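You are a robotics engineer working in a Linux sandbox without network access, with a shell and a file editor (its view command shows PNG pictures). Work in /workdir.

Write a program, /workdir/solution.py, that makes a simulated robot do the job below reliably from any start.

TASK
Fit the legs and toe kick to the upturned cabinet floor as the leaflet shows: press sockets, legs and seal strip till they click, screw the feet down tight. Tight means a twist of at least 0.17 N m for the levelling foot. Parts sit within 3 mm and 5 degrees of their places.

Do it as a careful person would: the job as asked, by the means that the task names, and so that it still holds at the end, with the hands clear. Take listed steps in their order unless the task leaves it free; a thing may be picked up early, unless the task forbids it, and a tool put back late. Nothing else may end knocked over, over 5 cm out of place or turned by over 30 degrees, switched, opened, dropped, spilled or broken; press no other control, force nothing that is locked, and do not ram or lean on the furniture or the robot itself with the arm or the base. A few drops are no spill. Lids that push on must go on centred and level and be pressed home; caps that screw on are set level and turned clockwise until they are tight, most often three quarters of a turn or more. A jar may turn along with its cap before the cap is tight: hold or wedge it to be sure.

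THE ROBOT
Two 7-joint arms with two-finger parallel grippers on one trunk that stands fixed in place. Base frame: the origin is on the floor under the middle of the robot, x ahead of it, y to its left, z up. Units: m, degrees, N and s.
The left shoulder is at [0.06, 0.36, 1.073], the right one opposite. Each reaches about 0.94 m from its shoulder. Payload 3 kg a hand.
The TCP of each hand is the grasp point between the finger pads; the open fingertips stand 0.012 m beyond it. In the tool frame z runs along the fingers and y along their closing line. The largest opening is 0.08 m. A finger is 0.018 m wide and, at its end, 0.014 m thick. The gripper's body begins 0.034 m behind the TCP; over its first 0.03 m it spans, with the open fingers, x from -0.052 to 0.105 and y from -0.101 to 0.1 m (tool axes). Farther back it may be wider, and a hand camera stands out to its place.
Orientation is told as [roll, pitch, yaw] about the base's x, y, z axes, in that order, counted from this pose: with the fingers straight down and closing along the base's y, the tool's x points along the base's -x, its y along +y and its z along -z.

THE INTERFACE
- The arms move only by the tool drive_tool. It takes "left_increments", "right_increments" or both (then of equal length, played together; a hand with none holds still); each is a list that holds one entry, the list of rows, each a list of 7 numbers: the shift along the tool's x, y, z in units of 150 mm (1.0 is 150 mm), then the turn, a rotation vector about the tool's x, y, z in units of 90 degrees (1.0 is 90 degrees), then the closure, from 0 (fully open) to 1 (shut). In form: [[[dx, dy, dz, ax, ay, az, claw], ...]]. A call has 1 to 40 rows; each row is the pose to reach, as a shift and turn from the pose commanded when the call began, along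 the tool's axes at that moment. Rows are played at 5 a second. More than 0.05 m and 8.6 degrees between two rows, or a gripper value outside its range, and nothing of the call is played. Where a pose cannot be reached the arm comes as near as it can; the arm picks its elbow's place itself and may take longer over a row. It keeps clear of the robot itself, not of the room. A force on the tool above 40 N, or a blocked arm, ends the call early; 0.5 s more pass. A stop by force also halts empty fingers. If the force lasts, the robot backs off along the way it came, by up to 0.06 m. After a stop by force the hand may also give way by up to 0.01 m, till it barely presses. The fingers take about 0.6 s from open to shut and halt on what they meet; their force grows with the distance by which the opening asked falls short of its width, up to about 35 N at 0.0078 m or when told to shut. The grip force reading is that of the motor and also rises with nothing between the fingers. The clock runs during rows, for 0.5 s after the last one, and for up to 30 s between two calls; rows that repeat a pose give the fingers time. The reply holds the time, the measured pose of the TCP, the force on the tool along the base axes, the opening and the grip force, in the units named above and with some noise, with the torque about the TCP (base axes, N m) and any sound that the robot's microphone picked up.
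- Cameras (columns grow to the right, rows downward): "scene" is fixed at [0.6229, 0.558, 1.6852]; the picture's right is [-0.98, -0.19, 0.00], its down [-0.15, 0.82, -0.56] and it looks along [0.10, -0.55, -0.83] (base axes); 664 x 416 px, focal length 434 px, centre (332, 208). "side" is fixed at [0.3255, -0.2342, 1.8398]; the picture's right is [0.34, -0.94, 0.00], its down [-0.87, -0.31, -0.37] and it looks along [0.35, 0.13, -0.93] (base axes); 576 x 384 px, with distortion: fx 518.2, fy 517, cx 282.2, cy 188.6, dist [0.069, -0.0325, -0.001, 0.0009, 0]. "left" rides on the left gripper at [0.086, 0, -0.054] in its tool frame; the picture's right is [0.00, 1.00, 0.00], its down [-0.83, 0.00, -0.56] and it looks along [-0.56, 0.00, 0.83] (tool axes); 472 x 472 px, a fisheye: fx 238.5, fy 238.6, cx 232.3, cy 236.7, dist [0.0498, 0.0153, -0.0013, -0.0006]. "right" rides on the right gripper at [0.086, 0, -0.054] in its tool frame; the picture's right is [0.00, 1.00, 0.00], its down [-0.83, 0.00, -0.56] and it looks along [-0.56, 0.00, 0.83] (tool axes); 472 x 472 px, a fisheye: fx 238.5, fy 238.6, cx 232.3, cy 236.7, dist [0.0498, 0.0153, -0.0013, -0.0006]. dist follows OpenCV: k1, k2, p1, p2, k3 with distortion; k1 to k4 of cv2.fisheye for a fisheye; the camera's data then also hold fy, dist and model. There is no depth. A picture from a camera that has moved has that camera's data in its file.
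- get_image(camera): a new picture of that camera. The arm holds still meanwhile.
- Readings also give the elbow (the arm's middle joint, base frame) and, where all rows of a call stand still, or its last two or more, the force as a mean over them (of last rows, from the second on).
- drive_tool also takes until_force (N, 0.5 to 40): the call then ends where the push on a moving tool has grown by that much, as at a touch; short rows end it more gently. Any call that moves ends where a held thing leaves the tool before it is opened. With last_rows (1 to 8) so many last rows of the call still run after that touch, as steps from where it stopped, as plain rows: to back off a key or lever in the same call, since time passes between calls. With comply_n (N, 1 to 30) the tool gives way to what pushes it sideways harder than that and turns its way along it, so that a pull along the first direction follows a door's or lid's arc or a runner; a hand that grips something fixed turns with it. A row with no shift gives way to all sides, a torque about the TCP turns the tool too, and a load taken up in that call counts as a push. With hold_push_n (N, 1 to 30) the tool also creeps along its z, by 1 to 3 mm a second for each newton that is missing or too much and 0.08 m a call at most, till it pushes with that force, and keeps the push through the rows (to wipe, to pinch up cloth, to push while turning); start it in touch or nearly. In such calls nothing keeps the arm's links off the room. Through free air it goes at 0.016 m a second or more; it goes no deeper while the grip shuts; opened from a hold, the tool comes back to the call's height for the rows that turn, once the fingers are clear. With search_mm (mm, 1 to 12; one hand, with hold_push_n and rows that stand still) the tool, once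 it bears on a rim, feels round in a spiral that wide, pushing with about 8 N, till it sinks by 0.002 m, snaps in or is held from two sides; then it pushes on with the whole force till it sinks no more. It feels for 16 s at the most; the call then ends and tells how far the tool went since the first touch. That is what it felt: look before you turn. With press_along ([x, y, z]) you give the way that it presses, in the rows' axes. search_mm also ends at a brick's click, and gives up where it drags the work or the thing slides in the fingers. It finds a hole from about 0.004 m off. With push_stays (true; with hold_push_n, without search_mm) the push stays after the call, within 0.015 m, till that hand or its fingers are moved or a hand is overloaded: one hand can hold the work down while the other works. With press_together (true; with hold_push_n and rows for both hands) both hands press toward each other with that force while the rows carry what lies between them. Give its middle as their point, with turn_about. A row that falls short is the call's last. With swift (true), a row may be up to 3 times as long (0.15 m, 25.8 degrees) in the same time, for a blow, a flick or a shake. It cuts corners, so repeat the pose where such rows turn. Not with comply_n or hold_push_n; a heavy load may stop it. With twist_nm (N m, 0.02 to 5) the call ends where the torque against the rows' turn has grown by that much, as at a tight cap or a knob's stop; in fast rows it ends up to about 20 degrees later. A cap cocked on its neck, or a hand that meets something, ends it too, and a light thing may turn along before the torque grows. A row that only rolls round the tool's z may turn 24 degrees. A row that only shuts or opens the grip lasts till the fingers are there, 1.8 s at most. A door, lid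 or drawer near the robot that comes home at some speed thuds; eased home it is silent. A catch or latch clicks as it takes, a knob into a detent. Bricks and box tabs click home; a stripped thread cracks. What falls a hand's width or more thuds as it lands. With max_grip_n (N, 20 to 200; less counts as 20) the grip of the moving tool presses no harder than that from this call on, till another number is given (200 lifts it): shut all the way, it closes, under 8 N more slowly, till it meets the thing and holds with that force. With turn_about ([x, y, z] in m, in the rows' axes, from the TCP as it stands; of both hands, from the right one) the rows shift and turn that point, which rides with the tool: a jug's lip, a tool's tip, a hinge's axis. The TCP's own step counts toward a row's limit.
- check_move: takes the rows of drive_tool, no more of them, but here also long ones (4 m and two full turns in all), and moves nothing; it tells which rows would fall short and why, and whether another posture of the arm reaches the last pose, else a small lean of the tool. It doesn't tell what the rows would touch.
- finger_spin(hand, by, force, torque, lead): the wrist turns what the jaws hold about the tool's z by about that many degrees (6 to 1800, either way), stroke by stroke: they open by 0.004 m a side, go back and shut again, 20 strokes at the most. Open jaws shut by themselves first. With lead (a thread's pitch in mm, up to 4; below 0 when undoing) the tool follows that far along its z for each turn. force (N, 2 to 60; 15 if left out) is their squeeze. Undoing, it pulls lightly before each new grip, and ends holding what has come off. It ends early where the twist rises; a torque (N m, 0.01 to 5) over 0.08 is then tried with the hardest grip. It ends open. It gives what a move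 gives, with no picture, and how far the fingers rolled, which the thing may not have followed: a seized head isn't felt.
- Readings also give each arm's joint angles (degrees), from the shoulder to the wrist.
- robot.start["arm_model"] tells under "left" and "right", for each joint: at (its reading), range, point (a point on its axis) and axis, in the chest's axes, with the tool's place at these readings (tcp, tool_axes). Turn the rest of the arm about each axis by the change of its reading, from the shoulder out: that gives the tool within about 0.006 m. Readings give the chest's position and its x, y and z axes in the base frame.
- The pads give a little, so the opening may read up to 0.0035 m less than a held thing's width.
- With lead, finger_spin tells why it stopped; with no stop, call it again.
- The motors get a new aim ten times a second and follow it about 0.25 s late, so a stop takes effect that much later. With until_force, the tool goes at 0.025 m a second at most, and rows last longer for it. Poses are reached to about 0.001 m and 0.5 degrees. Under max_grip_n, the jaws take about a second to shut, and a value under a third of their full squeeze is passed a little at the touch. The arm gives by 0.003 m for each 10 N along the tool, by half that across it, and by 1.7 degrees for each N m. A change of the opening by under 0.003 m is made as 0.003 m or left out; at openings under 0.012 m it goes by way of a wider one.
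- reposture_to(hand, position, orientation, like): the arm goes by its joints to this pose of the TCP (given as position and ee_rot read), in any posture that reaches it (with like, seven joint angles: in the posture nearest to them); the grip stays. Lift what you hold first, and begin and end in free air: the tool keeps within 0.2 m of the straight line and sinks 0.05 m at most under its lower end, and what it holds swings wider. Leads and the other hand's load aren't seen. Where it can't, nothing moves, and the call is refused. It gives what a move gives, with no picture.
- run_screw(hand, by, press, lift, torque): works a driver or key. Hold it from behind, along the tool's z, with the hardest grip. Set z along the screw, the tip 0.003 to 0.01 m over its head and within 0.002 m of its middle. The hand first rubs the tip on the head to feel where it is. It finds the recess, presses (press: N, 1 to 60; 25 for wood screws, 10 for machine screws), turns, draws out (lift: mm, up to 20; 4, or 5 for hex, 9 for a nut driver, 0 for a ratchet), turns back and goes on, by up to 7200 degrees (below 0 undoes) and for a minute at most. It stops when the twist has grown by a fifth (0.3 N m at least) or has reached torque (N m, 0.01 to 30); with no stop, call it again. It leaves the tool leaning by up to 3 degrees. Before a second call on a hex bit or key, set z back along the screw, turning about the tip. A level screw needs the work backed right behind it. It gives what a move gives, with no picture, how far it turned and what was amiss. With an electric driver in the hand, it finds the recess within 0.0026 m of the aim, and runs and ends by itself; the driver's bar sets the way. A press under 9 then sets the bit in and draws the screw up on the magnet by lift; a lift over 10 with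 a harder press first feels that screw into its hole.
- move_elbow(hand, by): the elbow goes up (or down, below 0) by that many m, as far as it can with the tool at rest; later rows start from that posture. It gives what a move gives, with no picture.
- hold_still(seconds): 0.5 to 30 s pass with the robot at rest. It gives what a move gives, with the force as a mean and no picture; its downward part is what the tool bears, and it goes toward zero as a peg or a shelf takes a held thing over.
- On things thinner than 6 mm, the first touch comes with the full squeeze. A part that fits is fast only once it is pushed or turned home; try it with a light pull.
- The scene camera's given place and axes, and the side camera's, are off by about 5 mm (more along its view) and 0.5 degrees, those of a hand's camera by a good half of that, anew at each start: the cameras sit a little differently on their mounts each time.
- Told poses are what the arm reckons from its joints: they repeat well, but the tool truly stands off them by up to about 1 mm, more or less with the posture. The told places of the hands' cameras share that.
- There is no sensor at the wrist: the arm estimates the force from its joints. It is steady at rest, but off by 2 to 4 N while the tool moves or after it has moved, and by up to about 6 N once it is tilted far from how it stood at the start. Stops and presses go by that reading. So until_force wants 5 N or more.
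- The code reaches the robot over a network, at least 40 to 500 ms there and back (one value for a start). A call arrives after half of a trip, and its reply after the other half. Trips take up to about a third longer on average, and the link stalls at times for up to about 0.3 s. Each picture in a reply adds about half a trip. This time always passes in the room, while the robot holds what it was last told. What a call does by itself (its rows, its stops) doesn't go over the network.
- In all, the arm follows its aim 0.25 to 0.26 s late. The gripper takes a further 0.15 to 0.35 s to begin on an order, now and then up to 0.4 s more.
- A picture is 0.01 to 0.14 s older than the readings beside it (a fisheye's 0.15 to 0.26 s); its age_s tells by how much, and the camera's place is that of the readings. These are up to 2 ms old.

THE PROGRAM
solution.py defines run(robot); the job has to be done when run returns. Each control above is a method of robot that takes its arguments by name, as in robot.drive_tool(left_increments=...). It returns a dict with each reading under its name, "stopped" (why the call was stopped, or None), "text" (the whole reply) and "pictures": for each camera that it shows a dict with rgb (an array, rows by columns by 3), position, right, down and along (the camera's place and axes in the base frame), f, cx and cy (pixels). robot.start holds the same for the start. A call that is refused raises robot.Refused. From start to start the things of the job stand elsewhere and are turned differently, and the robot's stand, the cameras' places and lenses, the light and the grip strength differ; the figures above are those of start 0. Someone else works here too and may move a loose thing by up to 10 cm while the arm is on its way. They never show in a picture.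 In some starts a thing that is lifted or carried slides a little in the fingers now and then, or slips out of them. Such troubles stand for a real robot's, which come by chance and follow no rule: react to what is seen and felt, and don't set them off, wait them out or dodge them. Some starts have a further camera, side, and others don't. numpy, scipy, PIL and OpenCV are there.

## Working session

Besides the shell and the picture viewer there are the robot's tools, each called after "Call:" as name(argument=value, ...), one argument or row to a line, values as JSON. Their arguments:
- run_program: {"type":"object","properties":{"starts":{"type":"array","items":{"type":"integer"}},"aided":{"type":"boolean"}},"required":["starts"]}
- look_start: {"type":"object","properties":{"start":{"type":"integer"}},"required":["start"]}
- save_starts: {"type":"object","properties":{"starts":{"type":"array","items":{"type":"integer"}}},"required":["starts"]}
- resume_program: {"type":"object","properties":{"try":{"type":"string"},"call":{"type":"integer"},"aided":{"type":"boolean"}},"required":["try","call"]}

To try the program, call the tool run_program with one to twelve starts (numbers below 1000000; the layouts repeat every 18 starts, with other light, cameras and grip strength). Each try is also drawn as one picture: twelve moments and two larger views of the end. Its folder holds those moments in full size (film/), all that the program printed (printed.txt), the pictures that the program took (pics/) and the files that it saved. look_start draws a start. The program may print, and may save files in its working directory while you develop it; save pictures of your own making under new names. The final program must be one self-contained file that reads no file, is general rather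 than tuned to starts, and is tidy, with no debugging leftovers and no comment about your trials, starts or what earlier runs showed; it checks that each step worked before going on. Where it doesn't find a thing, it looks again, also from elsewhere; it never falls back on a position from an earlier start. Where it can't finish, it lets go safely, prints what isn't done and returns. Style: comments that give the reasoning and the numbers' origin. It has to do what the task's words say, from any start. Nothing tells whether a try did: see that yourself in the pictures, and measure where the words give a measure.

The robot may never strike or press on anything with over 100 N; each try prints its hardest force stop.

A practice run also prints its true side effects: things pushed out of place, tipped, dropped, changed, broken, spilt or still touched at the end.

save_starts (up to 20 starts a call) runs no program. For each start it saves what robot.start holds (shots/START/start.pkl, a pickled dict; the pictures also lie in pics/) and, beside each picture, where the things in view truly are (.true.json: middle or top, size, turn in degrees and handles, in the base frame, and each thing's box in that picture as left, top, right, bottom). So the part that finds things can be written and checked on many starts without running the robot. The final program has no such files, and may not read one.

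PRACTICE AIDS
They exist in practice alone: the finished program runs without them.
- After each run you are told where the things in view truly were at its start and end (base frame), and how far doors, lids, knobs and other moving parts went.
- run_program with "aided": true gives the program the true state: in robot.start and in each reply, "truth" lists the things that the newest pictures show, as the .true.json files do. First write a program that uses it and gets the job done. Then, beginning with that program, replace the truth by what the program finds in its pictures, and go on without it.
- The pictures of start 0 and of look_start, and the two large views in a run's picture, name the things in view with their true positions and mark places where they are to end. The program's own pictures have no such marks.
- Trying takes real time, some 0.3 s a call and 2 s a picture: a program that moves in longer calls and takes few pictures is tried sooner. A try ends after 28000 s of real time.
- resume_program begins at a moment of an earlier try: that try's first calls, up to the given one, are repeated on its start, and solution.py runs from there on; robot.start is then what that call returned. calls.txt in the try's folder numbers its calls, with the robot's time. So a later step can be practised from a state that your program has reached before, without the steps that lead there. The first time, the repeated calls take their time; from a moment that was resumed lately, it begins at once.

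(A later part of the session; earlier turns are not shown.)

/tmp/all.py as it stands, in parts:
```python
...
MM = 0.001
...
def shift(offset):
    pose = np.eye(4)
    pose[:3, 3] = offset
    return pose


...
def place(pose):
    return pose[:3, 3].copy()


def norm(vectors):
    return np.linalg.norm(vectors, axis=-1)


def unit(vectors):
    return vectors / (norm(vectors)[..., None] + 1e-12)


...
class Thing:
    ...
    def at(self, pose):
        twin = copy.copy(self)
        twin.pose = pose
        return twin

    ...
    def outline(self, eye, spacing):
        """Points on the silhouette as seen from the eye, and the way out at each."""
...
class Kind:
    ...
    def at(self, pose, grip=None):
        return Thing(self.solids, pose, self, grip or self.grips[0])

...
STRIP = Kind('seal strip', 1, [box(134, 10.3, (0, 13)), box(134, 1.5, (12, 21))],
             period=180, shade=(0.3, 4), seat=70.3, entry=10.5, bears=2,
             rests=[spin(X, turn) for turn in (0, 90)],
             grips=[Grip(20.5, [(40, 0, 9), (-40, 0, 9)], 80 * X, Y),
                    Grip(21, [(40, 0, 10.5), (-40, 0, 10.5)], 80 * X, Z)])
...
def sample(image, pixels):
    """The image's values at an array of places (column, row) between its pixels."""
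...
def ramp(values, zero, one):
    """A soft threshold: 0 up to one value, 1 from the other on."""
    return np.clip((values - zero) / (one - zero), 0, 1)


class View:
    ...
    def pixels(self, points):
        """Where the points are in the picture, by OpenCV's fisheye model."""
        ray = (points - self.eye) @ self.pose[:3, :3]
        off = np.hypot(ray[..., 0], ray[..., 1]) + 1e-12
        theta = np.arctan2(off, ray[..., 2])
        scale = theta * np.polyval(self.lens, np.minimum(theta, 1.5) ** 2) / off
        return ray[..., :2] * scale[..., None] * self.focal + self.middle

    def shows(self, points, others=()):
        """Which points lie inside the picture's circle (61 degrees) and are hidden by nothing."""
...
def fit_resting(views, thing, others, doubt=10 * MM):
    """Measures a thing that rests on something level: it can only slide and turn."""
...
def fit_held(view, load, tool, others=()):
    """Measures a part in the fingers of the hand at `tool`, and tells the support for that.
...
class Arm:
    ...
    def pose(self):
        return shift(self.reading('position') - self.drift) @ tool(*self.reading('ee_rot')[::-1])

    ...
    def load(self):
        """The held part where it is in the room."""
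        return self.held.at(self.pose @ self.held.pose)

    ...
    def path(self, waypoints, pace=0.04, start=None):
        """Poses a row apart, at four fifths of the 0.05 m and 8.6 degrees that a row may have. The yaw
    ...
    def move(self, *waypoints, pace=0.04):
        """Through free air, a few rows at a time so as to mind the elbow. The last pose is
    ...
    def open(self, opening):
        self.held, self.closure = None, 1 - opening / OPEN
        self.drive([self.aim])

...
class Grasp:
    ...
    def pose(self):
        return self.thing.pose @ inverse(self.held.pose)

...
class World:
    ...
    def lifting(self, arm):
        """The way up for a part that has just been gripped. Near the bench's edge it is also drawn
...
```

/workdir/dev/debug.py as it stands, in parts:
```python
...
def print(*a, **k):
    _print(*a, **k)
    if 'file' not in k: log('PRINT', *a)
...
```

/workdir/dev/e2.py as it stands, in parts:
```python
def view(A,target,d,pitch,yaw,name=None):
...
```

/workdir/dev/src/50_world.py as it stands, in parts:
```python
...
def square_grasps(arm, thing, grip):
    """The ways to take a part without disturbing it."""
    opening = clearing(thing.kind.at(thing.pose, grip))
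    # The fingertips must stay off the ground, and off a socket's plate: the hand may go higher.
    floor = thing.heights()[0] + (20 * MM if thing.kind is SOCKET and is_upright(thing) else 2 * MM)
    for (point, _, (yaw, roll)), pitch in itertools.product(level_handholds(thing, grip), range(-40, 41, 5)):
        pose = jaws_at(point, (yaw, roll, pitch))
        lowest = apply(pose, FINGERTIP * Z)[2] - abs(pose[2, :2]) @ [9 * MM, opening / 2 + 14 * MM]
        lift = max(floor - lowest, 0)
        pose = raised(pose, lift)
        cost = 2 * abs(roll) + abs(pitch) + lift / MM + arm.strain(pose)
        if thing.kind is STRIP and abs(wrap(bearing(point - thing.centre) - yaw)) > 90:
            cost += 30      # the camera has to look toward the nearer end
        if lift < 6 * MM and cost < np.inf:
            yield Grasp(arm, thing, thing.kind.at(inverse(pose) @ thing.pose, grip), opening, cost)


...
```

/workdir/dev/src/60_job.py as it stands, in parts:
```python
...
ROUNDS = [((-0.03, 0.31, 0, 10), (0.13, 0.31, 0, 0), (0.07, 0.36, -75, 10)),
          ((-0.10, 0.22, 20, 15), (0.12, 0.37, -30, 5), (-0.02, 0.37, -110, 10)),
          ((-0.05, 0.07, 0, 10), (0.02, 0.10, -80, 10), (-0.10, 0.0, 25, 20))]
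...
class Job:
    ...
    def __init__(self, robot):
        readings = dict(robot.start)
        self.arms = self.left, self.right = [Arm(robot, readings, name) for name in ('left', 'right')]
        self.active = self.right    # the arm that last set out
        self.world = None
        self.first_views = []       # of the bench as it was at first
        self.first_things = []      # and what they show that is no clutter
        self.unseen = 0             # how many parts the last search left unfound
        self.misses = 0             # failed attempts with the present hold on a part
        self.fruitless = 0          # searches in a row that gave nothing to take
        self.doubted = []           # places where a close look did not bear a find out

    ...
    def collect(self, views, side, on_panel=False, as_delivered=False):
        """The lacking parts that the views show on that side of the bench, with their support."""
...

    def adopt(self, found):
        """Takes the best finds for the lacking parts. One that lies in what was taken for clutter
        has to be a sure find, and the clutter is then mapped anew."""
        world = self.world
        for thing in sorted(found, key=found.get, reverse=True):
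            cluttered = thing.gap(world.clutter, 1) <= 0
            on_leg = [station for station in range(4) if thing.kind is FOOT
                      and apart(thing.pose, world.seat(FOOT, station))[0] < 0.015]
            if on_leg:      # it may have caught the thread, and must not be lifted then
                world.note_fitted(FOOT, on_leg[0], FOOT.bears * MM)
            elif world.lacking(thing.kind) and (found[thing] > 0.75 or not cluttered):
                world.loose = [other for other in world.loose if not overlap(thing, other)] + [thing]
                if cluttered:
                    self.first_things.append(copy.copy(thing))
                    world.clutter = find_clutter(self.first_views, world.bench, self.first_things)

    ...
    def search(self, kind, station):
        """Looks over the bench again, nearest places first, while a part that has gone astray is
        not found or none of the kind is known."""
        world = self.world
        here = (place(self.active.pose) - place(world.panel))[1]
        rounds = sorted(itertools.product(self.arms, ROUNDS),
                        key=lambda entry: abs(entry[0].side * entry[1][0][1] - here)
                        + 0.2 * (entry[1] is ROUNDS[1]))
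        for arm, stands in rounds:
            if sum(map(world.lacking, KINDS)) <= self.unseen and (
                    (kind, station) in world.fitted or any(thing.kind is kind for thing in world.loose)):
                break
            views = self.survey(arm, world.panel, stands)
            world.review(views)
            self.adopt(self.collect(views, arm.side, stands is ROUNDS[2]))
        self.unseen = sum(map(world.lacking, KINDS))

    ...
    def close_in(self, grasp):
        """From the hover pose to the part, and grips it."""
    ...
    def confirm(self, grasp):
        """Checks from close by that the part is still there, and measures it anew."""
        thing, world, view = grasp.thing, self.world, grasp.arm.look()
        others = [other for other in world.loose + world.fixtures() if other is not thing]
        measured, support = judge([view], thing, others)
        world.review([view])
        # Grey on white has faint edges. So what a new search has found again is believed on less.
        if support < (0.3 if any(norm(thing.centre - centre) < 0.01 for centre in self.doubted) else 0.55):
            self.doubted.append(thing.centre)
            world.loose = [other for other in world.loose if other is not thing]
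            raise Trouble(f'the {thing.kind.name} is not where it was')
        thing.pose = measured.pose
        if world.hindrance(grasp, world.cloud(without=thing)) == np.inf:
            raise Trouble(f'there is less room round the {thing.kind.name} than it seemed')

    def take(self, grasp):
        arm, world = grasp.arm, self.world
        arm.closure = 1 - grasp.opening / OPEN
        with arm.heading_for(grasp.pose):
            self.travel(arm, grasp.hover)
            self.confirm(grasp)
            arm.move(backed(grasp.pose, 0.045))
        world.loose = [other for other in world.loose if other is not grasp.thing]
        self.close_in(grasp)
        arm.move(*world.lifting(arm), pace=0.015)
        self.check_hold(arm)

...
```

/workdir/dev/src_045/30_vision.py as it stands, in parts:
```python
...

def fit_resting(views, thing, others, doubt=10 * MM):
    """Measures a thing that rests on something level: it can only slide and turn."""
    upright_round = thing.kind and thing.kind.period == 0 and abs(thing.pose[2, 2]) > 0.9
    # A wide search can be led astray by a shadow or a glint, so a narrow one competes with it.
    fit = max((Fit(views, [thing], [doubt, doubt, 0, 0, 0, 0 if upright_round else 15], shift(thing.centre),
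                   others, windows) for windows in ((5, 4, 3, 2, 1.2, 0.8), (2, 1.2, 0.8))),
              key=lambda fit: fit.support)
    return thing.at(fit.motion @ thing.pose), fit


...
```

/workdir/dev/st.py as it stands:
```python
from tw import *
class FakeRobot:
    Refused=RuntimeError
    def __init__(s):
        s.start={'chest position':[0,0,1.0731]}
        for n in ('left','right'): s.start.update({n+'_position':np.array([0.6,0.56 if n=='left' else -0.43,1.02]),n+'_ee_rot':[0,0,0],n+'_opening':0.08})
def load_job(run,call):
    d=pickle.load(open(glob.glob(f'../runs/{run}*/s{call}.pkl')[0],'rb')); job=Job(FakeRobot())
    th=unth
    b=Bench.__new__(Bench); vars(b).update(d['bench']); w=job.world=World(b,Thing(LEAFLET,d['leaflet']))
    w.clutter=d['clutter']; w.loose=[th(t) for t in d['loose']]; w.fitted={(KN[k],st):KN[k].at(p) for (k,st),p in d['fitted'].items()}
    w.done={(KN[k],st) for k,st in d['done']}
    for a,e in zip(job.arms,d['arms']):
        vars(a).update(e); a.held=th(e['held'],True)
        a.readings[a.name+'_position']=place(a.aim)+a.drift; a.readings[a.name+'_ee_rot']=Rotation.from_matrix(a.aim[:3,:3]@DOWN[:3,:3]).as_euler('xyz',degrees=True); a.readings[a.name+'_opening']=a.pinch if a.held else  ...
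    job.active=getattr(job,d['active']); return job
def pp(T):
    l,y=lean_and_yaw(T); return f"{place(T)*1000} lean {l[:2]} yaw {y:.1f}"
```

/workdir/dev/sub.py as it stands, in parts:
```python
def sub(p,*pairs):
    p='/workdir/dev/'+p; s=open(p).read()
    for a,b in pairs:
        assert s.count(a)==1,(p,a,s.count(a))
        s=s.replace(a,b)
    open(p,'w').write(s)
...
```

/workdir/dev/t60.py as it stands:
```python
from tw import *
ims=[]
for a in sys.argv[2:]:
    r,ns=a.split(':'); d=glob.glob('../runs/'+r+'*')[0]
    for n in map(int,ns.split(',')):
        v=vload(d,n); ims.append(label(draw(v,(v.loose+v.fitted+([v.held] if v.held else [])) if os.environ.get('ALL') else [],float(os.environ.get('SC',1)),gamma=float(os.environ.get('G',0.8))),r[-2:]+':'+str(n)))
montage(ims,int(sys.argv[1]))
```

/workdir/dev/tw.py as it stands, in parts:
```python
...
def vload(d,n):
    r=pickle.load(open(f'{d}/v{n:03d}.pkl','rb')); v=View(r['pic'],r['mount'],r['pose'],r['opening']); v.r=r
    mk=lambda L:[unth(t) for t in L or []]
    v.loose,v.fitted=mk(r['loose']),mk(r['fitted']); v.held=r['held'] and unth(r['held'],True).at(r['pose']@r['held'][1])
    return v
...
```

```bash
cd /workdir/dev; ./B 050_start76 | grep -n "DROP\|found" | head -12 | cut -c1-250; grep -n "look" ../runs/050_start76/log.txt | awk '$1 ~ /./' | sed -n '60,84p' | cut -c1-60 | tr '\n' ' ' | sed 's/  */ /g'; cat lib.py | head -50 | cut -c1-200
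```

```text
1:[ 73 127.5] found leg90@[870.3 307.5 735.5] 0.96 | leg90@[730.5 130.9 735.5] 0.93 | leg90@[652.6 208. 735.5] 0.93 | leg90@[752.8 225.5 735.5] 0.89 | socket@[570. 304. 739
12:[ 120 252.9] found socket@[711.7 -67.9 757.4] 0.71
68:[ 370 791.5] DROP toe kick [ 693. -403. 785.] tilt 0
70:[ 383 811.5] found toe kick@[ 695. -403.8 759.4] 0.88
74:[ 393 858.7] DROP toe kick [ 680. -320. 885.] tilt 0
76:[ 407 880.2] found toe kick93@[ 625. -266.5 755.2] 0.77 | foot@[ 674.7 -356.7 735.4] 0.94 | foot@[ 757.9 -334.3 735.4] 0.91
77:[ 420 932.8] found foot62@[ 803.1 -160. 758.3] 0.73
80:[ 438 994.7] found toe kick80@[ 624.1 -270.7 758.1] 0.89
82:[ 447 1043.7] DROP toe kick [ 625. -270. 793.] tilt 80
84:[ 464 1071.7] found toe kick80@[ 624.1 -273.2 757.9] 0.92
100:[ 524 1230.2] found foot62@[ 802.5 -165.7 758.3] 0.73
103:[ 540 1281.7] found foot62@[ 802.8 -163.6 758.3] 0.73
554:[ 403 873.6] look 59 right 558:[ 407 880.2] look 60 right 566:[ 412 918.9] look 61 right 570:[ 416 925.4] look 62 right 574:[ 420 932.8] look 63 right 583:[ 424 970.1] look 64 right 593:[ 430 980.8] look 65 right 597:[ 434 987.3] look 66 right 601:[ 438 994.7] look 67 right 611:[ 443 1033.7] look 68 right 629:[ 456 1057.9] look 69 right 633:[ 460 1064.4] look 70 right 637:[ 464 1071.7] look 71 right 647:[ 469 1110.5] look 72 right 652:[ 474 1121.1] look 73 right HELD r toe kick err(tool) 667:[ 485 1146.3] look 74 left HELD r toe kick err(tool) 677:[ 494 1165.4] look 75 left HELD l toe kick err(tool) 688:[ 500 1177.9] look 76 left HELD l toe kick err(tool) 707:[ 511 1207.0] look 77 right 716:[ 516 1216.3] look 78 right 720:[ 520 1222.8] look 79 right 724:[ 524 1230.2] look 80 right 733:[ 527 1259.5] look 81 right 742:[ 532 1267.7] look 82 right 746:[ 536 1274.3] look 83 right import glob,pickle,os,sys
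def load(upto='99'):
    src=''.join(open(f).read() for f in sorted(glob.glob('/workdir/dev/src/*.py')) if os.path.basename(f)[:2]<=upto)
    g={'__name__':'__main__'}; open('/tmp/all.py','w').write(src); exec(compile(src,'/tmp/all.py','exec'),g); return g
globals().update({k:v for k,v in load(os.environ.get('UPTO','99')).items() if not k.startswith('__')})
np.set_printoptions(precision=2,suppress=True,linewidth=170)
def oldview(f,mount=np.zeros(6)):
    pic,p,R,o,t=pickle.load(open(f,'rb')); T=shift(p); T[:3,:3]=R
    return View(pic,mount,T,o)
NAMES={'leg socket':SOCKET,'cabinet leg':LEG,'levelling foot':FOOT,'toe kick board':BOARD,'floor seal strip':STRIP}
def from_truth(t):
    k=NAMES.get(t['name'])
    if k is None: return None
    x,y,z=t['centre']
    return k.resting(k.rests[k.delivered],np.array([x,y,0.72]),t['yaw'])
def draw(view,things,scale=2,others=(),crop=None,gamma=0.6,colour=(0,0,255)):
    im=cv2.resize((255*(view.rgb[...,::-1]/255.)**gamma).astype(np.uint8),None,fx=scale,fy=scale,interpolation=cv2.INTER_CUBIC)
    P=[]
    for t in things:
        p,o=t.outline(view.eye,max(norm(t.centre-view.eye)/240*2.5,0.0005)); p=p[view.shows(p,[x for x in (*things,*others) if x is not t])]
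        for u in view.pixels(p): cv2.circle(im,tuple(np.round(((u+0.5)*scale-0.5)*16).astype(int)),12,colour,-1,cv2.LINE_AA,4); P.append(u)
    if crop and P:
        c=((np.min(P,0)+np.max(P,0))/2*scale).astype(int)
        im=cv2.getRectSubPix(im,(crop,crop),tuple(c.astype(float)))
    return cv2.rotate(im,cv2.ROTATE_180)
def montage(ims,cols,out='/workdir/v/a.png'):
    ims=list(ims)
    while len(ims)%cols: ims.append(ims[0]*0)
    cv2.imwrite(out,np.vstack([np.hstack(ims[i:i+cols]) for i in range(0,len(ims),cols)]))
def label(im,text):
    im=np.ascontiguousarray(im); cv2.putText(im,text,(4,16),0,0.5,(0,255,255),1,cv2.LINE_AA); return im
import json
NOM=np.eye(4); NOM[:3,:3]=np.array([[0,1,0],[-0.8253,0,-0.5648],[-0.5648,0,0.8253]]).T; NOM[:3,3]=[0.086,0,-0.054]
def pngview(f,mount,opening):
    pic=json.load(open(f[:-4]+'.json')); pic['rgb']=cv2.imread(f)[...,::-1].copy()
    C=shift(pic['position']); C[:3,:3]=np.array([pic['right'],pic['down'],pic['along']]).T
    return View(pic,mount,C@inverse(NOM),opening)
```

```bash
cd /workdir/dev; ALL=1 python3 t60.py 3 050_start76:77,78,79,80,81,85 2>&1 | tail -3
```

```text
(no output)
```

View /workdir/v/a.png

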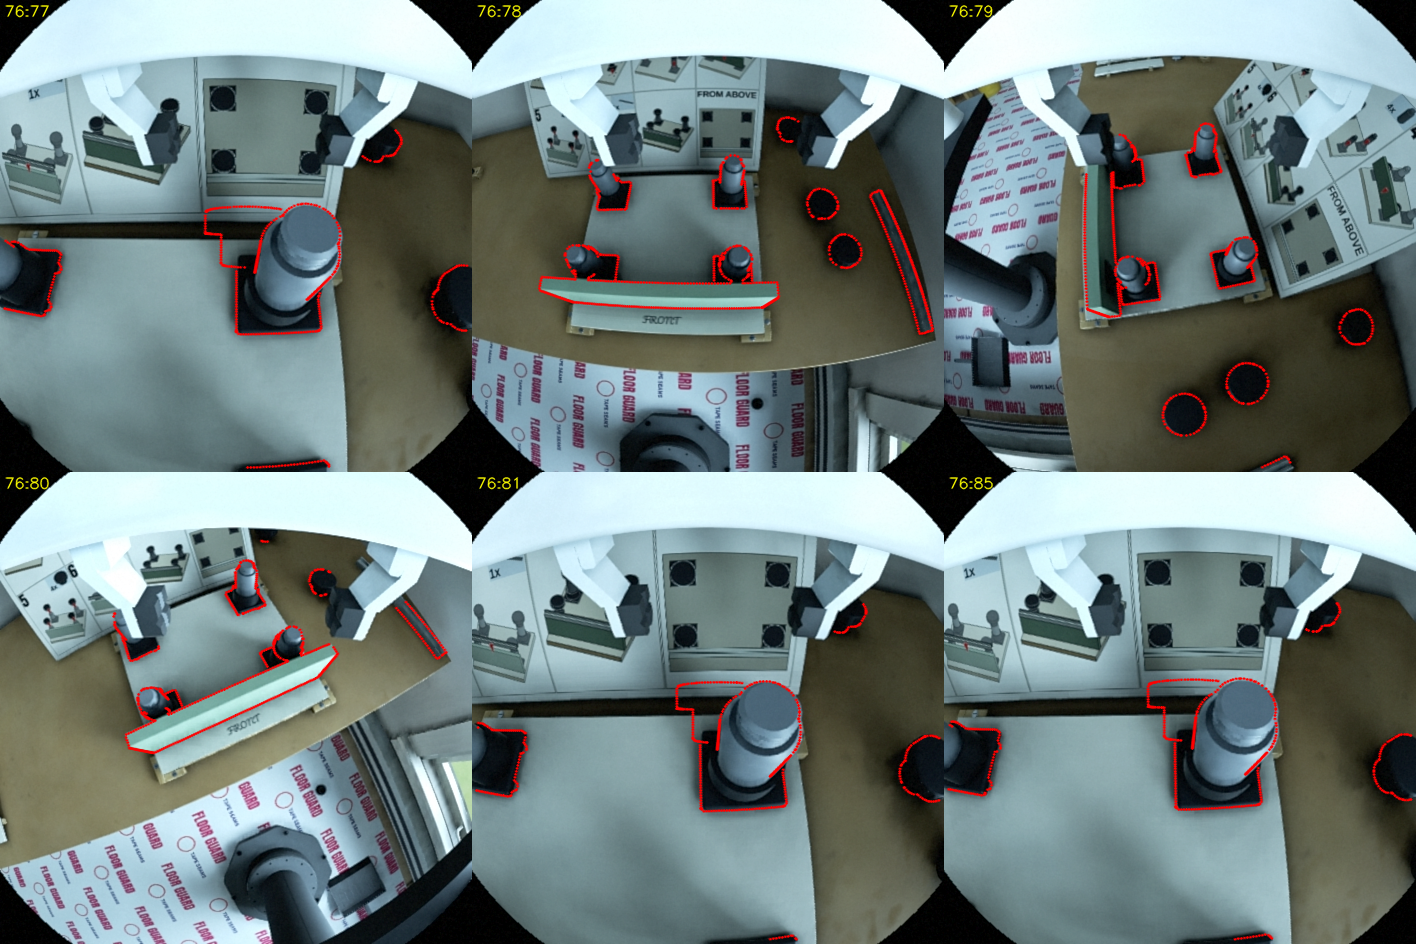

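```bash
cd /workdir/dev; cp -r src src_050; cat > /tmp/e1.py <<'EOF'
import sys; sys.path.insert(0,'/workdir/dev')
from sub import *
sub('src/60_job.py',
("""        for arm, stands in rounds:
            if sum(map""","""        doubtful = {}       # what was not borne out before counts only if nothing else turns up
        for arm, stands in rounds:
            if sum(map"""),
("""            self.adopt(self.collect(views, arm.side, stands is ROUNDS[2]))
""","""            found = self.collect(views, arm.side, stands is ROUNDS[2])
            doubtful.update({thing: found.pop(thing) for thing in list(found) if self.is_doubted(thing)})
            self.adopt(found)
        self.adopt(doubtful)
"""),
("""    def adopt(self, found):""","""    def is_doubted(self, thing):
        return any(norm(thing.centre - centre) < 0.015 for centre in self.doubted)

    def adopt(self, found):"""),
("""(0.3 if any(norm(thing.centre - centre) < 0.01 for centre in self.doubted) else 0.55)""","""(0.3 if self.is_doubted(thing) else 0.55)"""),
("""        self.close_in(grasp)
        arm.move(*world.lifting(arm), pace=0.015)
""","""        self.doubted.append(grasp.thing.centre)     # till the jaws have found it there
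        self.close_in(grasp)
        self.doubted.pop()
        arm.move(*world.lifting(arm), pace=0.015)
"""),
("""# places where a close look did not bear a find out""","""# places where a close look or the jaws did not bear a find out"""))
EOF
python3 /tmp/e1.py; ./B 050_start66 | tail -60 | cut -c1-150 | grep -n "strip" | head -60
```

```text
24:[ 726 1512.2] < choose_grasp Grasp(right seal strip@[ 685.9 -468.3 730.7] g0 [ 725.66 -472.61 734.2 ] lean [0. 0.] yaw -6.1 cost 11) 0.4s 
25:[ 735 1529.9] DROP seal strip [ 685. -468. 737.] tilt 0
27:[ 742 1541.9] DROP seal strip [ 625. -225. 877.] tilt 0
28:[ 745 1546.5] PRINT Trouble: the seal strip slipped out of the right hand.
29:[ 758 1566.0] found seal strip97@[ 606.2 -272.5 799.4] 0.82
30:[ 758 1566.0] < choose_grasp Grasp(right seal strip97@[ 606.2 -272.5 799.4] g1 [ 619.76 -241.99 825.29] lean [2.32 7.11] yaw 72.0 cost 61) 1.6s 
31:[ 762 1602.5] PRINT Trouble: the seal strip is not where it was.
32:[ 775 1622.7] found seal strip34@[ 605. -270.7 802.7] 0.87
33:[ 775 1622.7] < choose_grasp Grasp(right seal strip34@[ 605. -270.7 802.7] g0 [ 591.62 -302.39 782.57] lean [28.62 -9.23] yaw 67.8 cost 78) 0.2s 
34:[ 783 1667.6] DROP seal strip [ 604. -270. 809.] tilt 34
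35:[ 788 1673.2] look 86 right HELD r seal strip err(tool) [ 8.1 -0.1 4. ] tilt 33 vs 34 yaw 0
36:[ 788 1673.2] hold 86 seal strip moved [0.3 0.4 2.5] 0.5 sup 0.87
37:[ 791 1678.3] look 87 right HELD r seal strip err(tool) [ 8. -0.3 1.2] tilt 3 vs 0 yaw 0
38:[ 791 1678.3] hold 87 seal strip moved [ 0.1 -0.2 1.2] 0.1 sup 0.81
40:[ 832 1749.0] PRINT Trouble: the seal strip did not click.
41:[ 835 1752.4] look 88 right HELD r seal strip err(tool) [ 8.3 -0.7 -1.6] tilt 3 vs 0 yaw -0
42:[ 835 1752.4] hold 88 seal strip moved [ 0.3 -0.2 -1.9] 0.4 sup 0.85
44:[ 878 1842.5] PRINT Trouble: the seal strip did not click.
46:[ 879 1843.9] < choose_grasp Grasp(left seal strip@[657. 164. 730.7] g0 [691.64 183.99 734.2 ] lean [0. 0.] yaw 30.0 cost 12) 0.1s 
47:[ 888 1863.0] < choose_grasp Grasp(left seal strip@[657. 164. 730.7] g0 [691.64 183.99 734.2 ] lean [0. 0.] yaw 30.0 cost 12) 0.2s 
48:[ 900 1884.4] look 90 left HELD l seal strip err(tool) [6.3 0.7 0.4] tilt 0 vs 0 yaw -0
49:[ 900 1884.4] hold 90 seal strip moved [-0. 0.4 0.2] 0.1 sup 0.94
50:[ 905 1893.1] look 91 left HELD l seal strip err(tool) [ 7.3 -0.6 0.5] tilt 0 vs 0 yaw 0
51:[ 905 1893.1] hold 91 seal strip moved [0.4 0.1 0.4] 0.5 sup 0.93
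53:[ 950 1969.6] PRINT Trouble: the seal strip did not click.
54:[ 953 1973.0] look 92 left HELD l seal strip err(tool) [ 6.2 -0.1 -5. ] tilt 5 vs 0 yaw 0
55:[ 953 1973.0] hold 92 seal strip moved [-0.2 0. -5.4] 2.4 sup 0.78
56:[ 955 1975.2] look 93 left HELD l seal strip err(tool) [ 6.9 -0.5 0.3] tilt 3 vs 0 yaw -0
57:[ 955 1975.2] hold 93 seal strip moved [ 0. -0. -0.1] 0.3 sup 0.81
```

```bash
cd /workdir/dev; ALL=1 python3 t60.py 3 050_start66:85,86,87,89,90,91 2>&1 | tail -3
```

```text
(no output)
```

View /workdir/v/a.png

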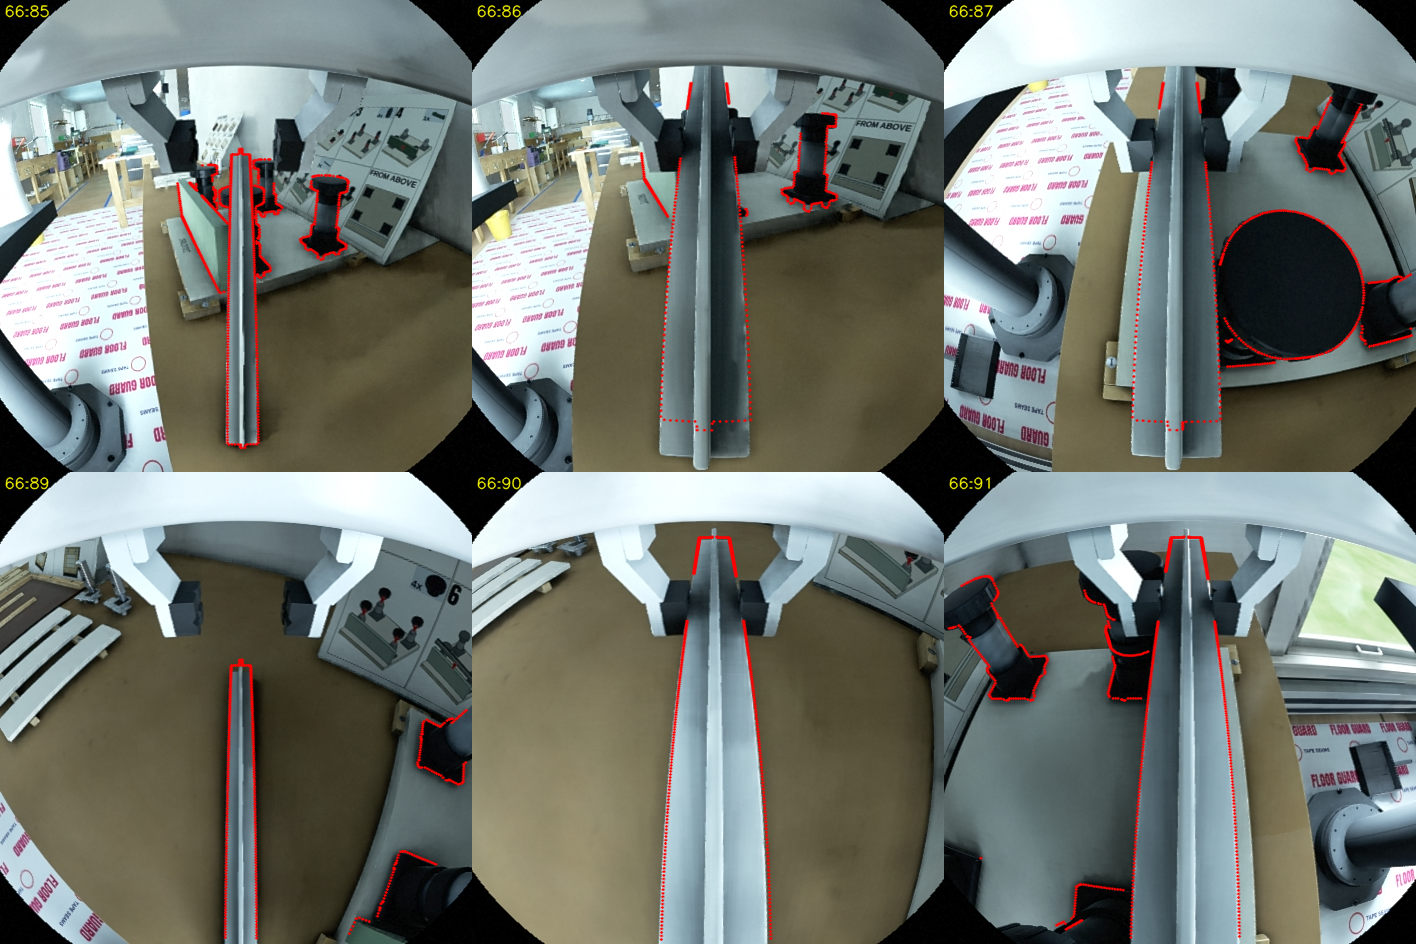

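```bash
cd /workdir/dev; cat > t70.py <<'EOF'
from st import *
def scan(view, thing, others):
    axis = thing.pose[:3, 0]
    points, out = thing.outline(view.eye, MM)
    along = (points - thing.centre) @ axis
    last, across = abs(along) > 0.122, abs(out @ axis) > 0.05
    sides = last & ~across
    points = np.r_[points[last], points[sides] + 0.014 * np.sign(along[sides])[:, None] * axis]
    out, weights = np.r_[out[last], out[sides]], np.r_[np.ones(last.sum()), -np.ones(sides.sum())]
    slides = np.arange(-R, R + .1, 0.5) * MM
    points = points + slides[:, None, None] * axis
    pixel = norm(points - view.eye)[..., None] / view.focal[0] * out
    steps = norm(sample(view.tone, view.pixels(points + pixel)) - sample(view.tone, view.pixels(points - pixel)))
    seen = view.shows(points, others)
    scores = (ramp(steps, 0.04, 0.3) * seen) @ weights
    return slides, scores, seen.sum(1)
R=20
if __name__=='__main__':
  for r in sys.argv[1:]:
    for d in sorted(glob.glob('../runs/'+r+'*')):
        out=[]
        for f in sorted(glob.glob(d+'/v*.pkl'))[45:]:
            rec=pickle.load(open(f,'rb'))
            if not rec['truth']: continue
            tr=[t for t in rec['truth'] if 'strip' in t['name']]
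            if not tr: continue
            held=rec['held'] and rec['held'][0]=='seal strip'
            loose=[t for t in rec['loose'] or [] if t[0]=='seal strip']
            if not held and not (loose and norm(place(loose[0][1])-place(rec['pose']))<0.16): continue
            v=vload(d,int(f[-7:-4])); th=v.held if held else [t for t in v.loose if t.kind is STRIP][0]
            others=[t for t in v.loose+v.fitted if t is not th]
            th=fit_held(v,th,v.r['pose'])[0] if held else fit_resting([v],th,others)[0]
            e=(np.array(tr[0]['centre'])-th.centre)@th.pose[:3,0]
            s,sc,n=scan(v,th,[] if held else others); i=sc.argmax(); z=sc[abs(s)<0.0016].max()
            out.append(f"{f[-7:-4]}{'H' if held else 'L'} e{e*1000:.1f} s{s[i]*1000:.1f} {sc[i]:.0f}/{z:.0f}")
        print(d[-11:],' | '.join(out))
EOF
python3 t70.py 045_start6 050_start6 2>&1 | cut -c1-330
```

```text
045_start60 
045_start61 049L e0.6 s1.5 44/44 | 067L e-0.4 s1.5 57/57 | 068H e-0.6 s-20.0 4/0 | 069H e-0.5 s-20.0 2/0
045_start62 060L e0.1 s1.0 57/57 | 078L e0.3 s1.5 57/57 | 079H e0.9 s-20.0 25/0 | 080H e0.6 s-20.0 24/0
045_start63 054L e0.0 s1.0 80/80 | 072L e0.9 s1.5 57/57 | 073H e0.6 s-12.0 30/3 | 074H e1.6 s-12.5 28/2
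045_start64 069L e-0.3 s-1.0 52/52 | 070H e-0.4 s7.0 33/14 | 071H e-0.0 s11.5 38/4
045_start67 049L e-0.1 s3.0 59/56 | 067L e0.8 s2.0 56/56 | 068H e0.5 s-20.0 4/0 | 069H e1.3 s-20.0 4/0
045_start68 
050_start65 093L e0.8 s1.0 56/56 | 097L e0.9 s1.0 53/53 | 098H e-0.3 s-20.0 2/0 | 102L e0.3 s1.0 111/111 | 103H e0.4 s0.0 53/53 | 104H e-0.1 s0.0 34/34
050_start66 058L e-0.4 s-5.0 99/99 | 077L e-1.3 s-2.5 59/58 | 081L e10.0 s9.0 59/27 | 085L e-0.7 s1.0 79/79 | 086H e7.9 s8.5 48/24 | 087H e7.9 s9.0 41/14 | 088H e8.0 s9.0 39/22 | 089L e5.8 s6.0 60/32 | 090H e6.3 s2.0 41/41 | 091H e6.9 s0.0 40/40 | 092H e6.4 s18.5 45/0 | 093H e6.9 s17.0 48/0
050_start69 079L e0.4 s-2.0 63/62 | 097L e0.3 s1.5 56/56 | 101L e0.3 s1.0 56/56 | 102H e0.2 s-20.0 7/0 | 106L e1.1 s1.0 56/56 | 110L e0.8 s1.0 57/57 | 111H e1.0 s-20.0 6/0 | 112H e0.3 s-20.0 4/0
```

```bash
cd /workdir/dev; SC=0.7 ALL=1 python3 t60.py 4 045_start61:67,68,69 045_start62:79 045_start63:73 045_start64:70 050_start65:103,104 2>&1 | tail -3; for r in 045_start61 045_start62 045_start63 045_start64 050_start65; do ./B $r | grep "Grasp(.*strip" | tail -1; done; grep -n "nearer end" -r src_0* | head -3; ls -d src_*
```

```text
[ 661 1184.7] < choose_grasp Grasp(right seal strip@[ 661.9 -476.5 731. ] g0 [ 701.77 -473.83 734.5 ] lean [0. 0.] yaw 3.8 cost 11) 0.3s 
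[ 736 1543.2] < choose_grasp Grasp(right seal strip@[ 699.6 -484.2 731.3] g0 [ 739.34 -479.35 734.8 ] lean [0. 0.] yaw 7.0 cost 11) 0.3s 
[ 670 1241.8] < choose_grasp Grasp(right seal strip@[ 707.1 -470.1 731.1] g0 [ 747.05 -469.44 734.6 ] lean [0. 0.] yaw 0.9 cost 11) 0.3s 
[ 716 1631.0] < choose_grasp Grasp(right seal strip@[ 773.8 -478.5 731. ] g0 [ 813.75 -480.82 734.5 ] lean [0. 0.] yaw -3.4 cost 13) 0.3s 
[ 870 1833.7] < choose_grasp Grasp(right seal strip@[ 700.1 -363.2 730.6] g0 [ 666. -384.23 734.1 ] lean [0. 0.] yaw 31.6 cost 43) 0.1s 
src_044/50_world.py:84:            cost += 30      # the camera has to look toward the nearer end
src_045/50_world.py:87:            cost += 30      # the camera has to look toward the nearer end
src_050/50_world.py:93:            cost += 30      # the camera has to look toward the nearer end
src_044
src_045
src_050
```

View /workdir/v/a.png

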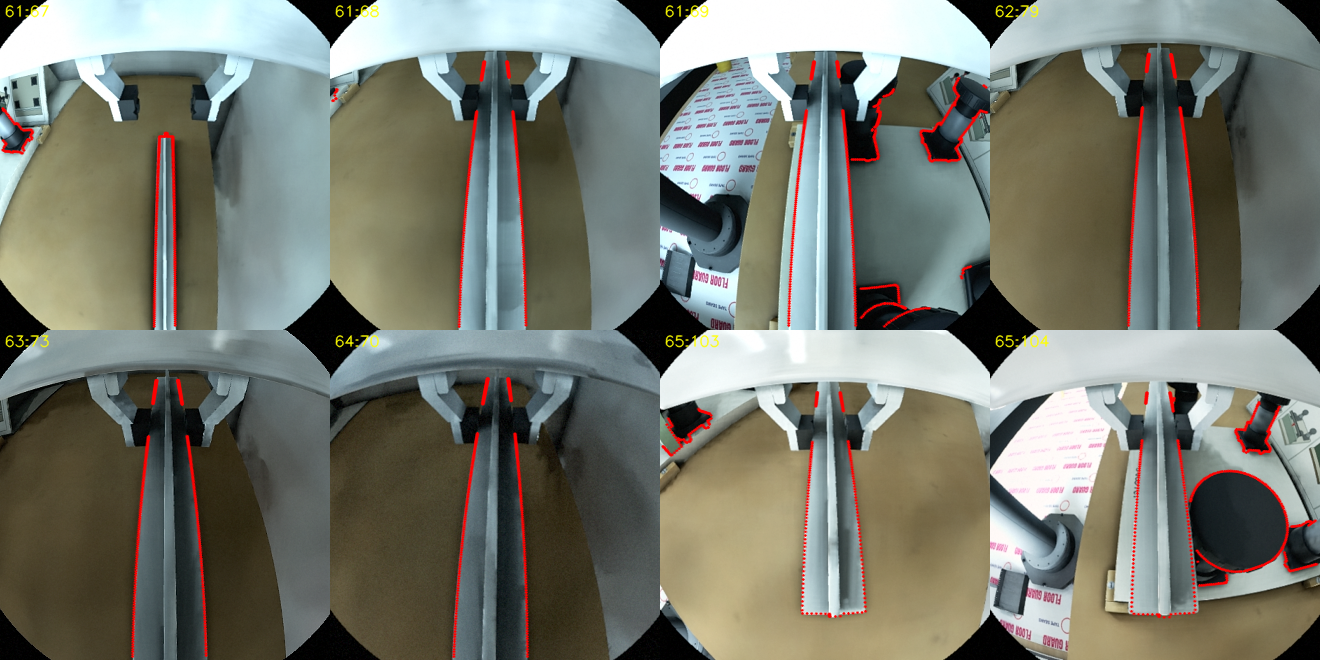

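```bash
cd /workdir/dev; cat > /tmp/e2.py <<'EOF'
import sys; sys.path.insert(0,'/workdir/dev')
from sub import *
sub('src/50_world.py',
("""- yaw)) > 90:
            cost += 30      # the camera has to look toward the nearer end""","""- yaw)) < 90:
            cost += 30      # the camera has to be over the nearer end"""))
sub('src/30_vision.py',
("""def fit_resting(views, thing, others, doubt=10 * MM):
""",'''def slid_to_end(view, thing, others):
    """A seal strip's sides fit wherever it lies along them. Returns it slid to where the end under
    the camera lies on an edge and the sides' edges stop, if that is clearly a better place."""
    if thing.kind is not STRIP:
        return None
    axis = thing.pose[:3, 0]
    points, out = thing.outline(view.eye, MM)
    along = (points - thing.centre) @ axis
    last = abs(along) > 0.122       # the last 12 mm; the sides count against as far again beyond
    sides = last & (abs(out @ axis) < 0.05)
    points = np.r_[points[last], points[sides] + 14 * MM * np.sign(along[sides])[:, None] * axis]
    out, weights = np.r_[out[last], out[sides]], np.repeat([1, -1], [last.sum(), sides.sum()])
    slides = np.arange(-200, 201) * 0.5 * MM
    points = points + slides[:, None, None] * axis
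    pixel = norm(points - view.eye)[..., None] / view.focal[0] * out
    outside, inside = (sample(view.tone, view.pixels(points + side * pixel)) for side in (1, -1))
    # Points that are not well seen count as the worse case, so that no end is found for want of sight.
    seen = view.shows(points, others) & (abs(unit(points - view.eye) @ axis) < 0.75)
    scores = np.where(seen, ramp(norm(outside - inside), 0.04, 0.3), weights < 0) @ weights
    if scores.max() < scores[abs(slides) < 1.6 * MM].max() + 12:
        return None
    return thing.at(shift(slides[scores.argmax()] * axis) @ thing.pose)


def fit_resting(views, thing, others, doubt=10 * MM):
'''))
EOF
python3 /tmp/e2.py; cat > t70.py <<'EOF'
from st import *
for r in sys.argv[1:]:
    for d in sorted(glob.glob('../runs/'+r+'*')):
        out=[];n=0
        for f in sorted(glob.glob(d+'/v*.pkl'))[7:]:
            rec=pickle.load(open(f,'rb'))
            if not rec['truth']: continue
            tr=[t for t in rec['truth'] if 'strip' in t['name']]
            if not tr: continue
            held=rec['held'] and rec['held'][0]=='seal strip'
            loose=[t for t in rec['loose'] or [] if t[0]=='seal strip']
            if not held and not (loose and norm(place(loose[0][1])-place(rec['pose']))<0.3): continue
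            v=vload(d,int(f[-7:-4])); th=v.held if held else [t for t in v.loose if t.kind is STRIP][0]
            others=[t for t in v.loose+v.fitted if t is not th]
            if norm(np.array(tr[0]['centre'])-th.centre)>0.02: continue
            th=fit_held(v,th,v.r['pose'])[0] if held else fit_resting([v],th,others)[0]
            for p in (0,7,-7,-30,60):
                if held and abs(p)>10: continue
                t0=th.at(th.pose@shift(p*MM*X))
                e=(np.array(tr[0]['centre'])-t0.centre)@th.pose[:3,0]*1000
                t1=slid_to_end(v,t0,[] if held else others) or t0
                e1=(np.array(tr[0]['centre'])-t1.centre)@th.pose[:3,0]*1000
                n+=1
                if (p==0 and t1 is not t0) or (abs(e1)>3 and t1 is not t0): out.append(f"{f[-7:-4]}{'H' if held else 'L'} {e:.0f}>{e1:.0f}")
                elif abs(e1)>3: out.append('.')
        print(d[-11:],n,' '.join(out))
EOF
python3 t70.py 045_start6 050_start 2>&1 | cut -c1-300
```

```text
Still running in the background as job /tmp/bash_jobs.1000/425fe5bbae75 (pid 12154).
```

```bash
cat /tmp/bash_jobs.1000/425fe5bbae75/stdout; ps aux | grep t70 | head -3; top -bn1 | head -12
```

```text
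agent    12507  0.0  0.0   4320  2620 ?        S    15:24   0:00 grep t70
top - 15:24:12 up 14:12,  0 users,  load average: 1.59, 1.18, 1.04
Tasks: 84 total, 2 running, 82 sleep, 0 d-sleep, 0 stopped, 0 zombie
%Cpu(s): 51.3 us,  0.0 sy,  0.0 ni, 48.7 id,  0.0 wa,  0.0 hi,  0.0 si,  0.0 st 
MiB Mem :   3984.7 total,   2737.4 free,    690.9 used,    825.8 buff/cache     
MiB Swap:      0.0 total,      0.0 free,      0.0 used.   3293.9 avail Mem 

  PID USER      PR  NI    VIRT    RES    SHR S  %CPU  %MEM     TIME+ COMMAND
12159 agent     20   0  557024 161476  54692 R  99.1   4.0  20:02.00 python3.13
    1 root      10 -10   68124  15024   9888 S   0.0   0.4   5:26.80 process_a+
    2 root      20   0       0      0      0 S   0.0   0.0   0:00.02 kthreadd
    3 root      20   0       0      0      0 S   0.0   0.0   0:00.00 pool_work+
    4 root       0 -20       0      0      0 I   0.0   0.0   0:00.00 kworker/R+
```

```bash
cd /workdir/dev; kill -- -$(cat /tmp/bash_jobs.1000/425fe5bbae75/pid); cat > /tmp/e3.py <<'EOF'
import sys; sys.path.insert(0,'/workdir/dev')
from sub import *
sub('src/30_vision.py',
("def slid_to_end(view, thing, others):","def slid_to_end(view, thing):"),
("view.shows(points, others) & (abs","view.shows(points) & (abs"),
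("np.arange(-200, 201) * 0.5 * MM","np.arange(-100, 101) * MM"))
EOF
python3 /tmp/e3.py; sed -i 's/slid_to_end(v,t0,\[\] if held else others)/slid_to_end(v,t0)/; s/print(d\[-11:\],n,/print(flush=True,end="");print(d[-11:],n,/' t70.py; (timeout 500 python3 t70.py 045_start6 050_start65 050_start66 > /tmp/o1 2>&1 &  timeout 500 python3 t70.py 050_start69 050_start7 > /tmp/o2 2>&1; wait); cut -c1-300 /tmp/o1 /tmp/o2
```

```text
045_start60 20 037L -1>78 037L -8>78 037L 6>78 037L 29>78 037L -61>-161
045_start61 56 . . 051L 7>-68 051L 30>119 . . . . . 055L -9>-5 055L 5>-5 055L 28>-5 055L -62>-5 056L -2>-69 056L -9>-69 056L 5>103 056L 28>124 . . . . . . . . . . . . . 068H -1>-73 068H -8>-73 068H 6>-73 069H -0>-76 069H -7>-76 069H 7>-76
045_start62 61 060L 0>86 060L -7>87 060L 7>86 . 060L -60>31 . . . . . . . . . . . . . . . 070L -1>68 070L -8>68 070L 6>68 070L 29>67 . . . . . . 074L 7>-3 074L 30>-3 074L -60>-3 075L -1>-99 075L -8>-104 075L 6>-79 075L 29>-71 075L -61>-136 079H 1>-72 079H -6>-72 079H 8>-72 080H 1>-72 080H -6>-72 080
045_start63 61 054L 0>50 054L -7>50 054L 7>50 054L 30>50 . . . . 056L -60>-8 . . . . . . . . . . . . . . . . . . . . . 073H 1>-80 073H -6>-80 073H 8>-80 074H 2>-73 074H -5>-73 074H 9>-73
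045_start64 61 050L 2>-44 050L -5>-44 050L 9>-44 050L 32>-44 050L -58>-124 . . . . . . . . . . . . 057L 32>-4 057L -58>-4 . . . . . . . . . . . . 070H -0>73 070H -7>72 070H 7>73 071H -0>100 071H -7>92 071H 7>107
045_start67 61 049L -0>28 049L -7>28 049L 7>28 . 049L -60>28 . . . . . . . . . . . . . . . . . . . . . . . 068H 1>-75 068H -6>-75 068H 8>-75 069H 1>-82 069H -6>-82 069H 8>-82
045_start68 90 
050_start65 79 . . . . . 065L 7>85 065L -60>39 . . . . . . . . . . . . . . . . . . . . . . . . 089L -0>-48 089L -7>-48 089L 7>-48 089L 30>-48 . 098H -0>-81 098H -7>-81 098H 7>-81
050_start66 126 . . . . 058L -0>-61 058L -7>-62 . 058L 30>-62 . . . . 062L -0>78 062L -7>78 062L 7>84 062L 30>83 . . . . . . . . . . . . . . . . . 073L -0>75 073L -7>75 073L 7>75 073L 30>75 . . . . . 081L 10>1 . 081L -50>-6 085L 29>-4 . . . . 089L 6>-0 090H 6>82 090H -1>82 090H 13>82 091H 7>86 091H 
050_start69 119 070L -7>78 070L 7>78 070L 30>78 070L -60>40 071L 0>97 071L -7>93 071L 7>97 071L 30>124 071L -60>6 . 072L -59>-146 074L -0>78 074L -7>78 074L 7>78 074L 30>78 075L 1>97 075L -6>94 075L 8>97 075L 31>95 . 076L 8>-4 076L 31>-14 076L -59>-4 078L -7>78 078L 7>78 078L 30>78 . . . . . . . . .
050_start70 111 . . . . . . 030L 30>-5 . . . . . . . . . 048L -7>68 048L 7>68 048L 30>68 . 067L -1>-98 067L -8>-98 067L 6>-73 067L 29>-69 . . . . . 071L -8>-4 071L 6>-4 071L 29>-4 071L -61>-4 . 072L 6>-4 072L 29>-4 . 075L -1>98 075L -8>87 075L 6>102 075L 29>110 075L -61>-160 . . . . 079L -1>-55 079L
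050_start71 85 . 068L 2>-73 . 068L 9>-73 068L -58>-115 069L -0>-32 069L -7>-32 069L 7>-32 069L 30>-32 . . . . . . . . . . . . . . . . . 081H 1>-73 081H -6>-73 081H 8>-73 . . . 087L 30>-8 087L -60>-8 092H -0>-79 092H -7>-79 092H 7>-79
050_start72 99 052L 0>-61 052L -7>-61 052L 7>-62 052L 30>-64 . 057L 0>-68 057L -7>-68 057L 7>-68 057L 30>-68 . . . . . . . . . 068L 1>-21 068L -6>-21 068L 8>-21 068L 31>-21 068L -59>-21 . . . . 072L -60>-133 073L 1>-99 073L -6>-106 073L 8>-92 . 073L -59>-129 077L 1>52 077L -6>52 077L 8>52 . 077L -59
050_start73 144 . . . . . . . . . . . . . . . . . . . . . . . . 107L -59>-114 . . . . . . . . . . . . 139H 0>-97 139H -7>-97 139H 7>-78 144H 1>-71 144H -6>-68 144H 8>-71 145H 1>-68 145H -6>-68 145H 8>-68
050_start74 109 063L 4>-96 063L -3>-97 063L 11>-80 063L -56>-140 064L -0>68 064L -7>68 064L 7>68 064L 30>116 067L 3>-89 067L -4>-89 067L 10>-89 067L 33>3 067L -57>-140 074L -0>68 074L -7>68 074L 7>68 074L 30>114 . . . . . . . . . 090L 7>-5 090L 30>-5 090L -60>-4 . . 091L 29>-5 . 102H 1>-84 102H -6>-
050_start75 223 . 076L 7>-3 076L 30>-3 076L -60>-4 . 099L 3>-74 099L -4>-74 099L 10>-74 099L 33>-51 . 100L 3>103 100L -4>70 100L 10>104 100L 33>104 100L -57>-156 112L 1>50 112L -6>50 112L 8>50 112L 31>63 112L -59>37 . . . . . . . . 125L -6>3 125L 8>3 125L 31>3 125L -59>3 . . . . . . . . . . . . . . 
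050_start76 45 . . . .
050_start77 69 . 068L -0>-92 068L -7>-92 068L 7>-92 068L 30>122 068L -60>-125 069L -1>-99 069L -8>-107 . 069L 29>124 069L -61>-140 . . . . . . . . 080L -1>81 080L -8>81 080L 6>81 080L 29>81 080L -61>34 081L -1>80 081L -8>80 081L 6>80 081L 29>80 . 085H -0>89 085H -7>89 085H 7>89 . 090H 0>82 090H -7>8
050_start78 83 037L -0>79 037L -7>79 037L 7>79 037L 30>79 037L -60>-158 . 054L -60>-156 059L -60>-125 . 063L -1>-53 063L -8>-53 063L 6>-53 063L 29>129 . . . . . . . . . 070L -1>88 070L -8>88 070L 6>88 . 070L -61>39 . . . . . . . . . . . . 079H 0>-79 079H -7>-79 079H 7>-79
```

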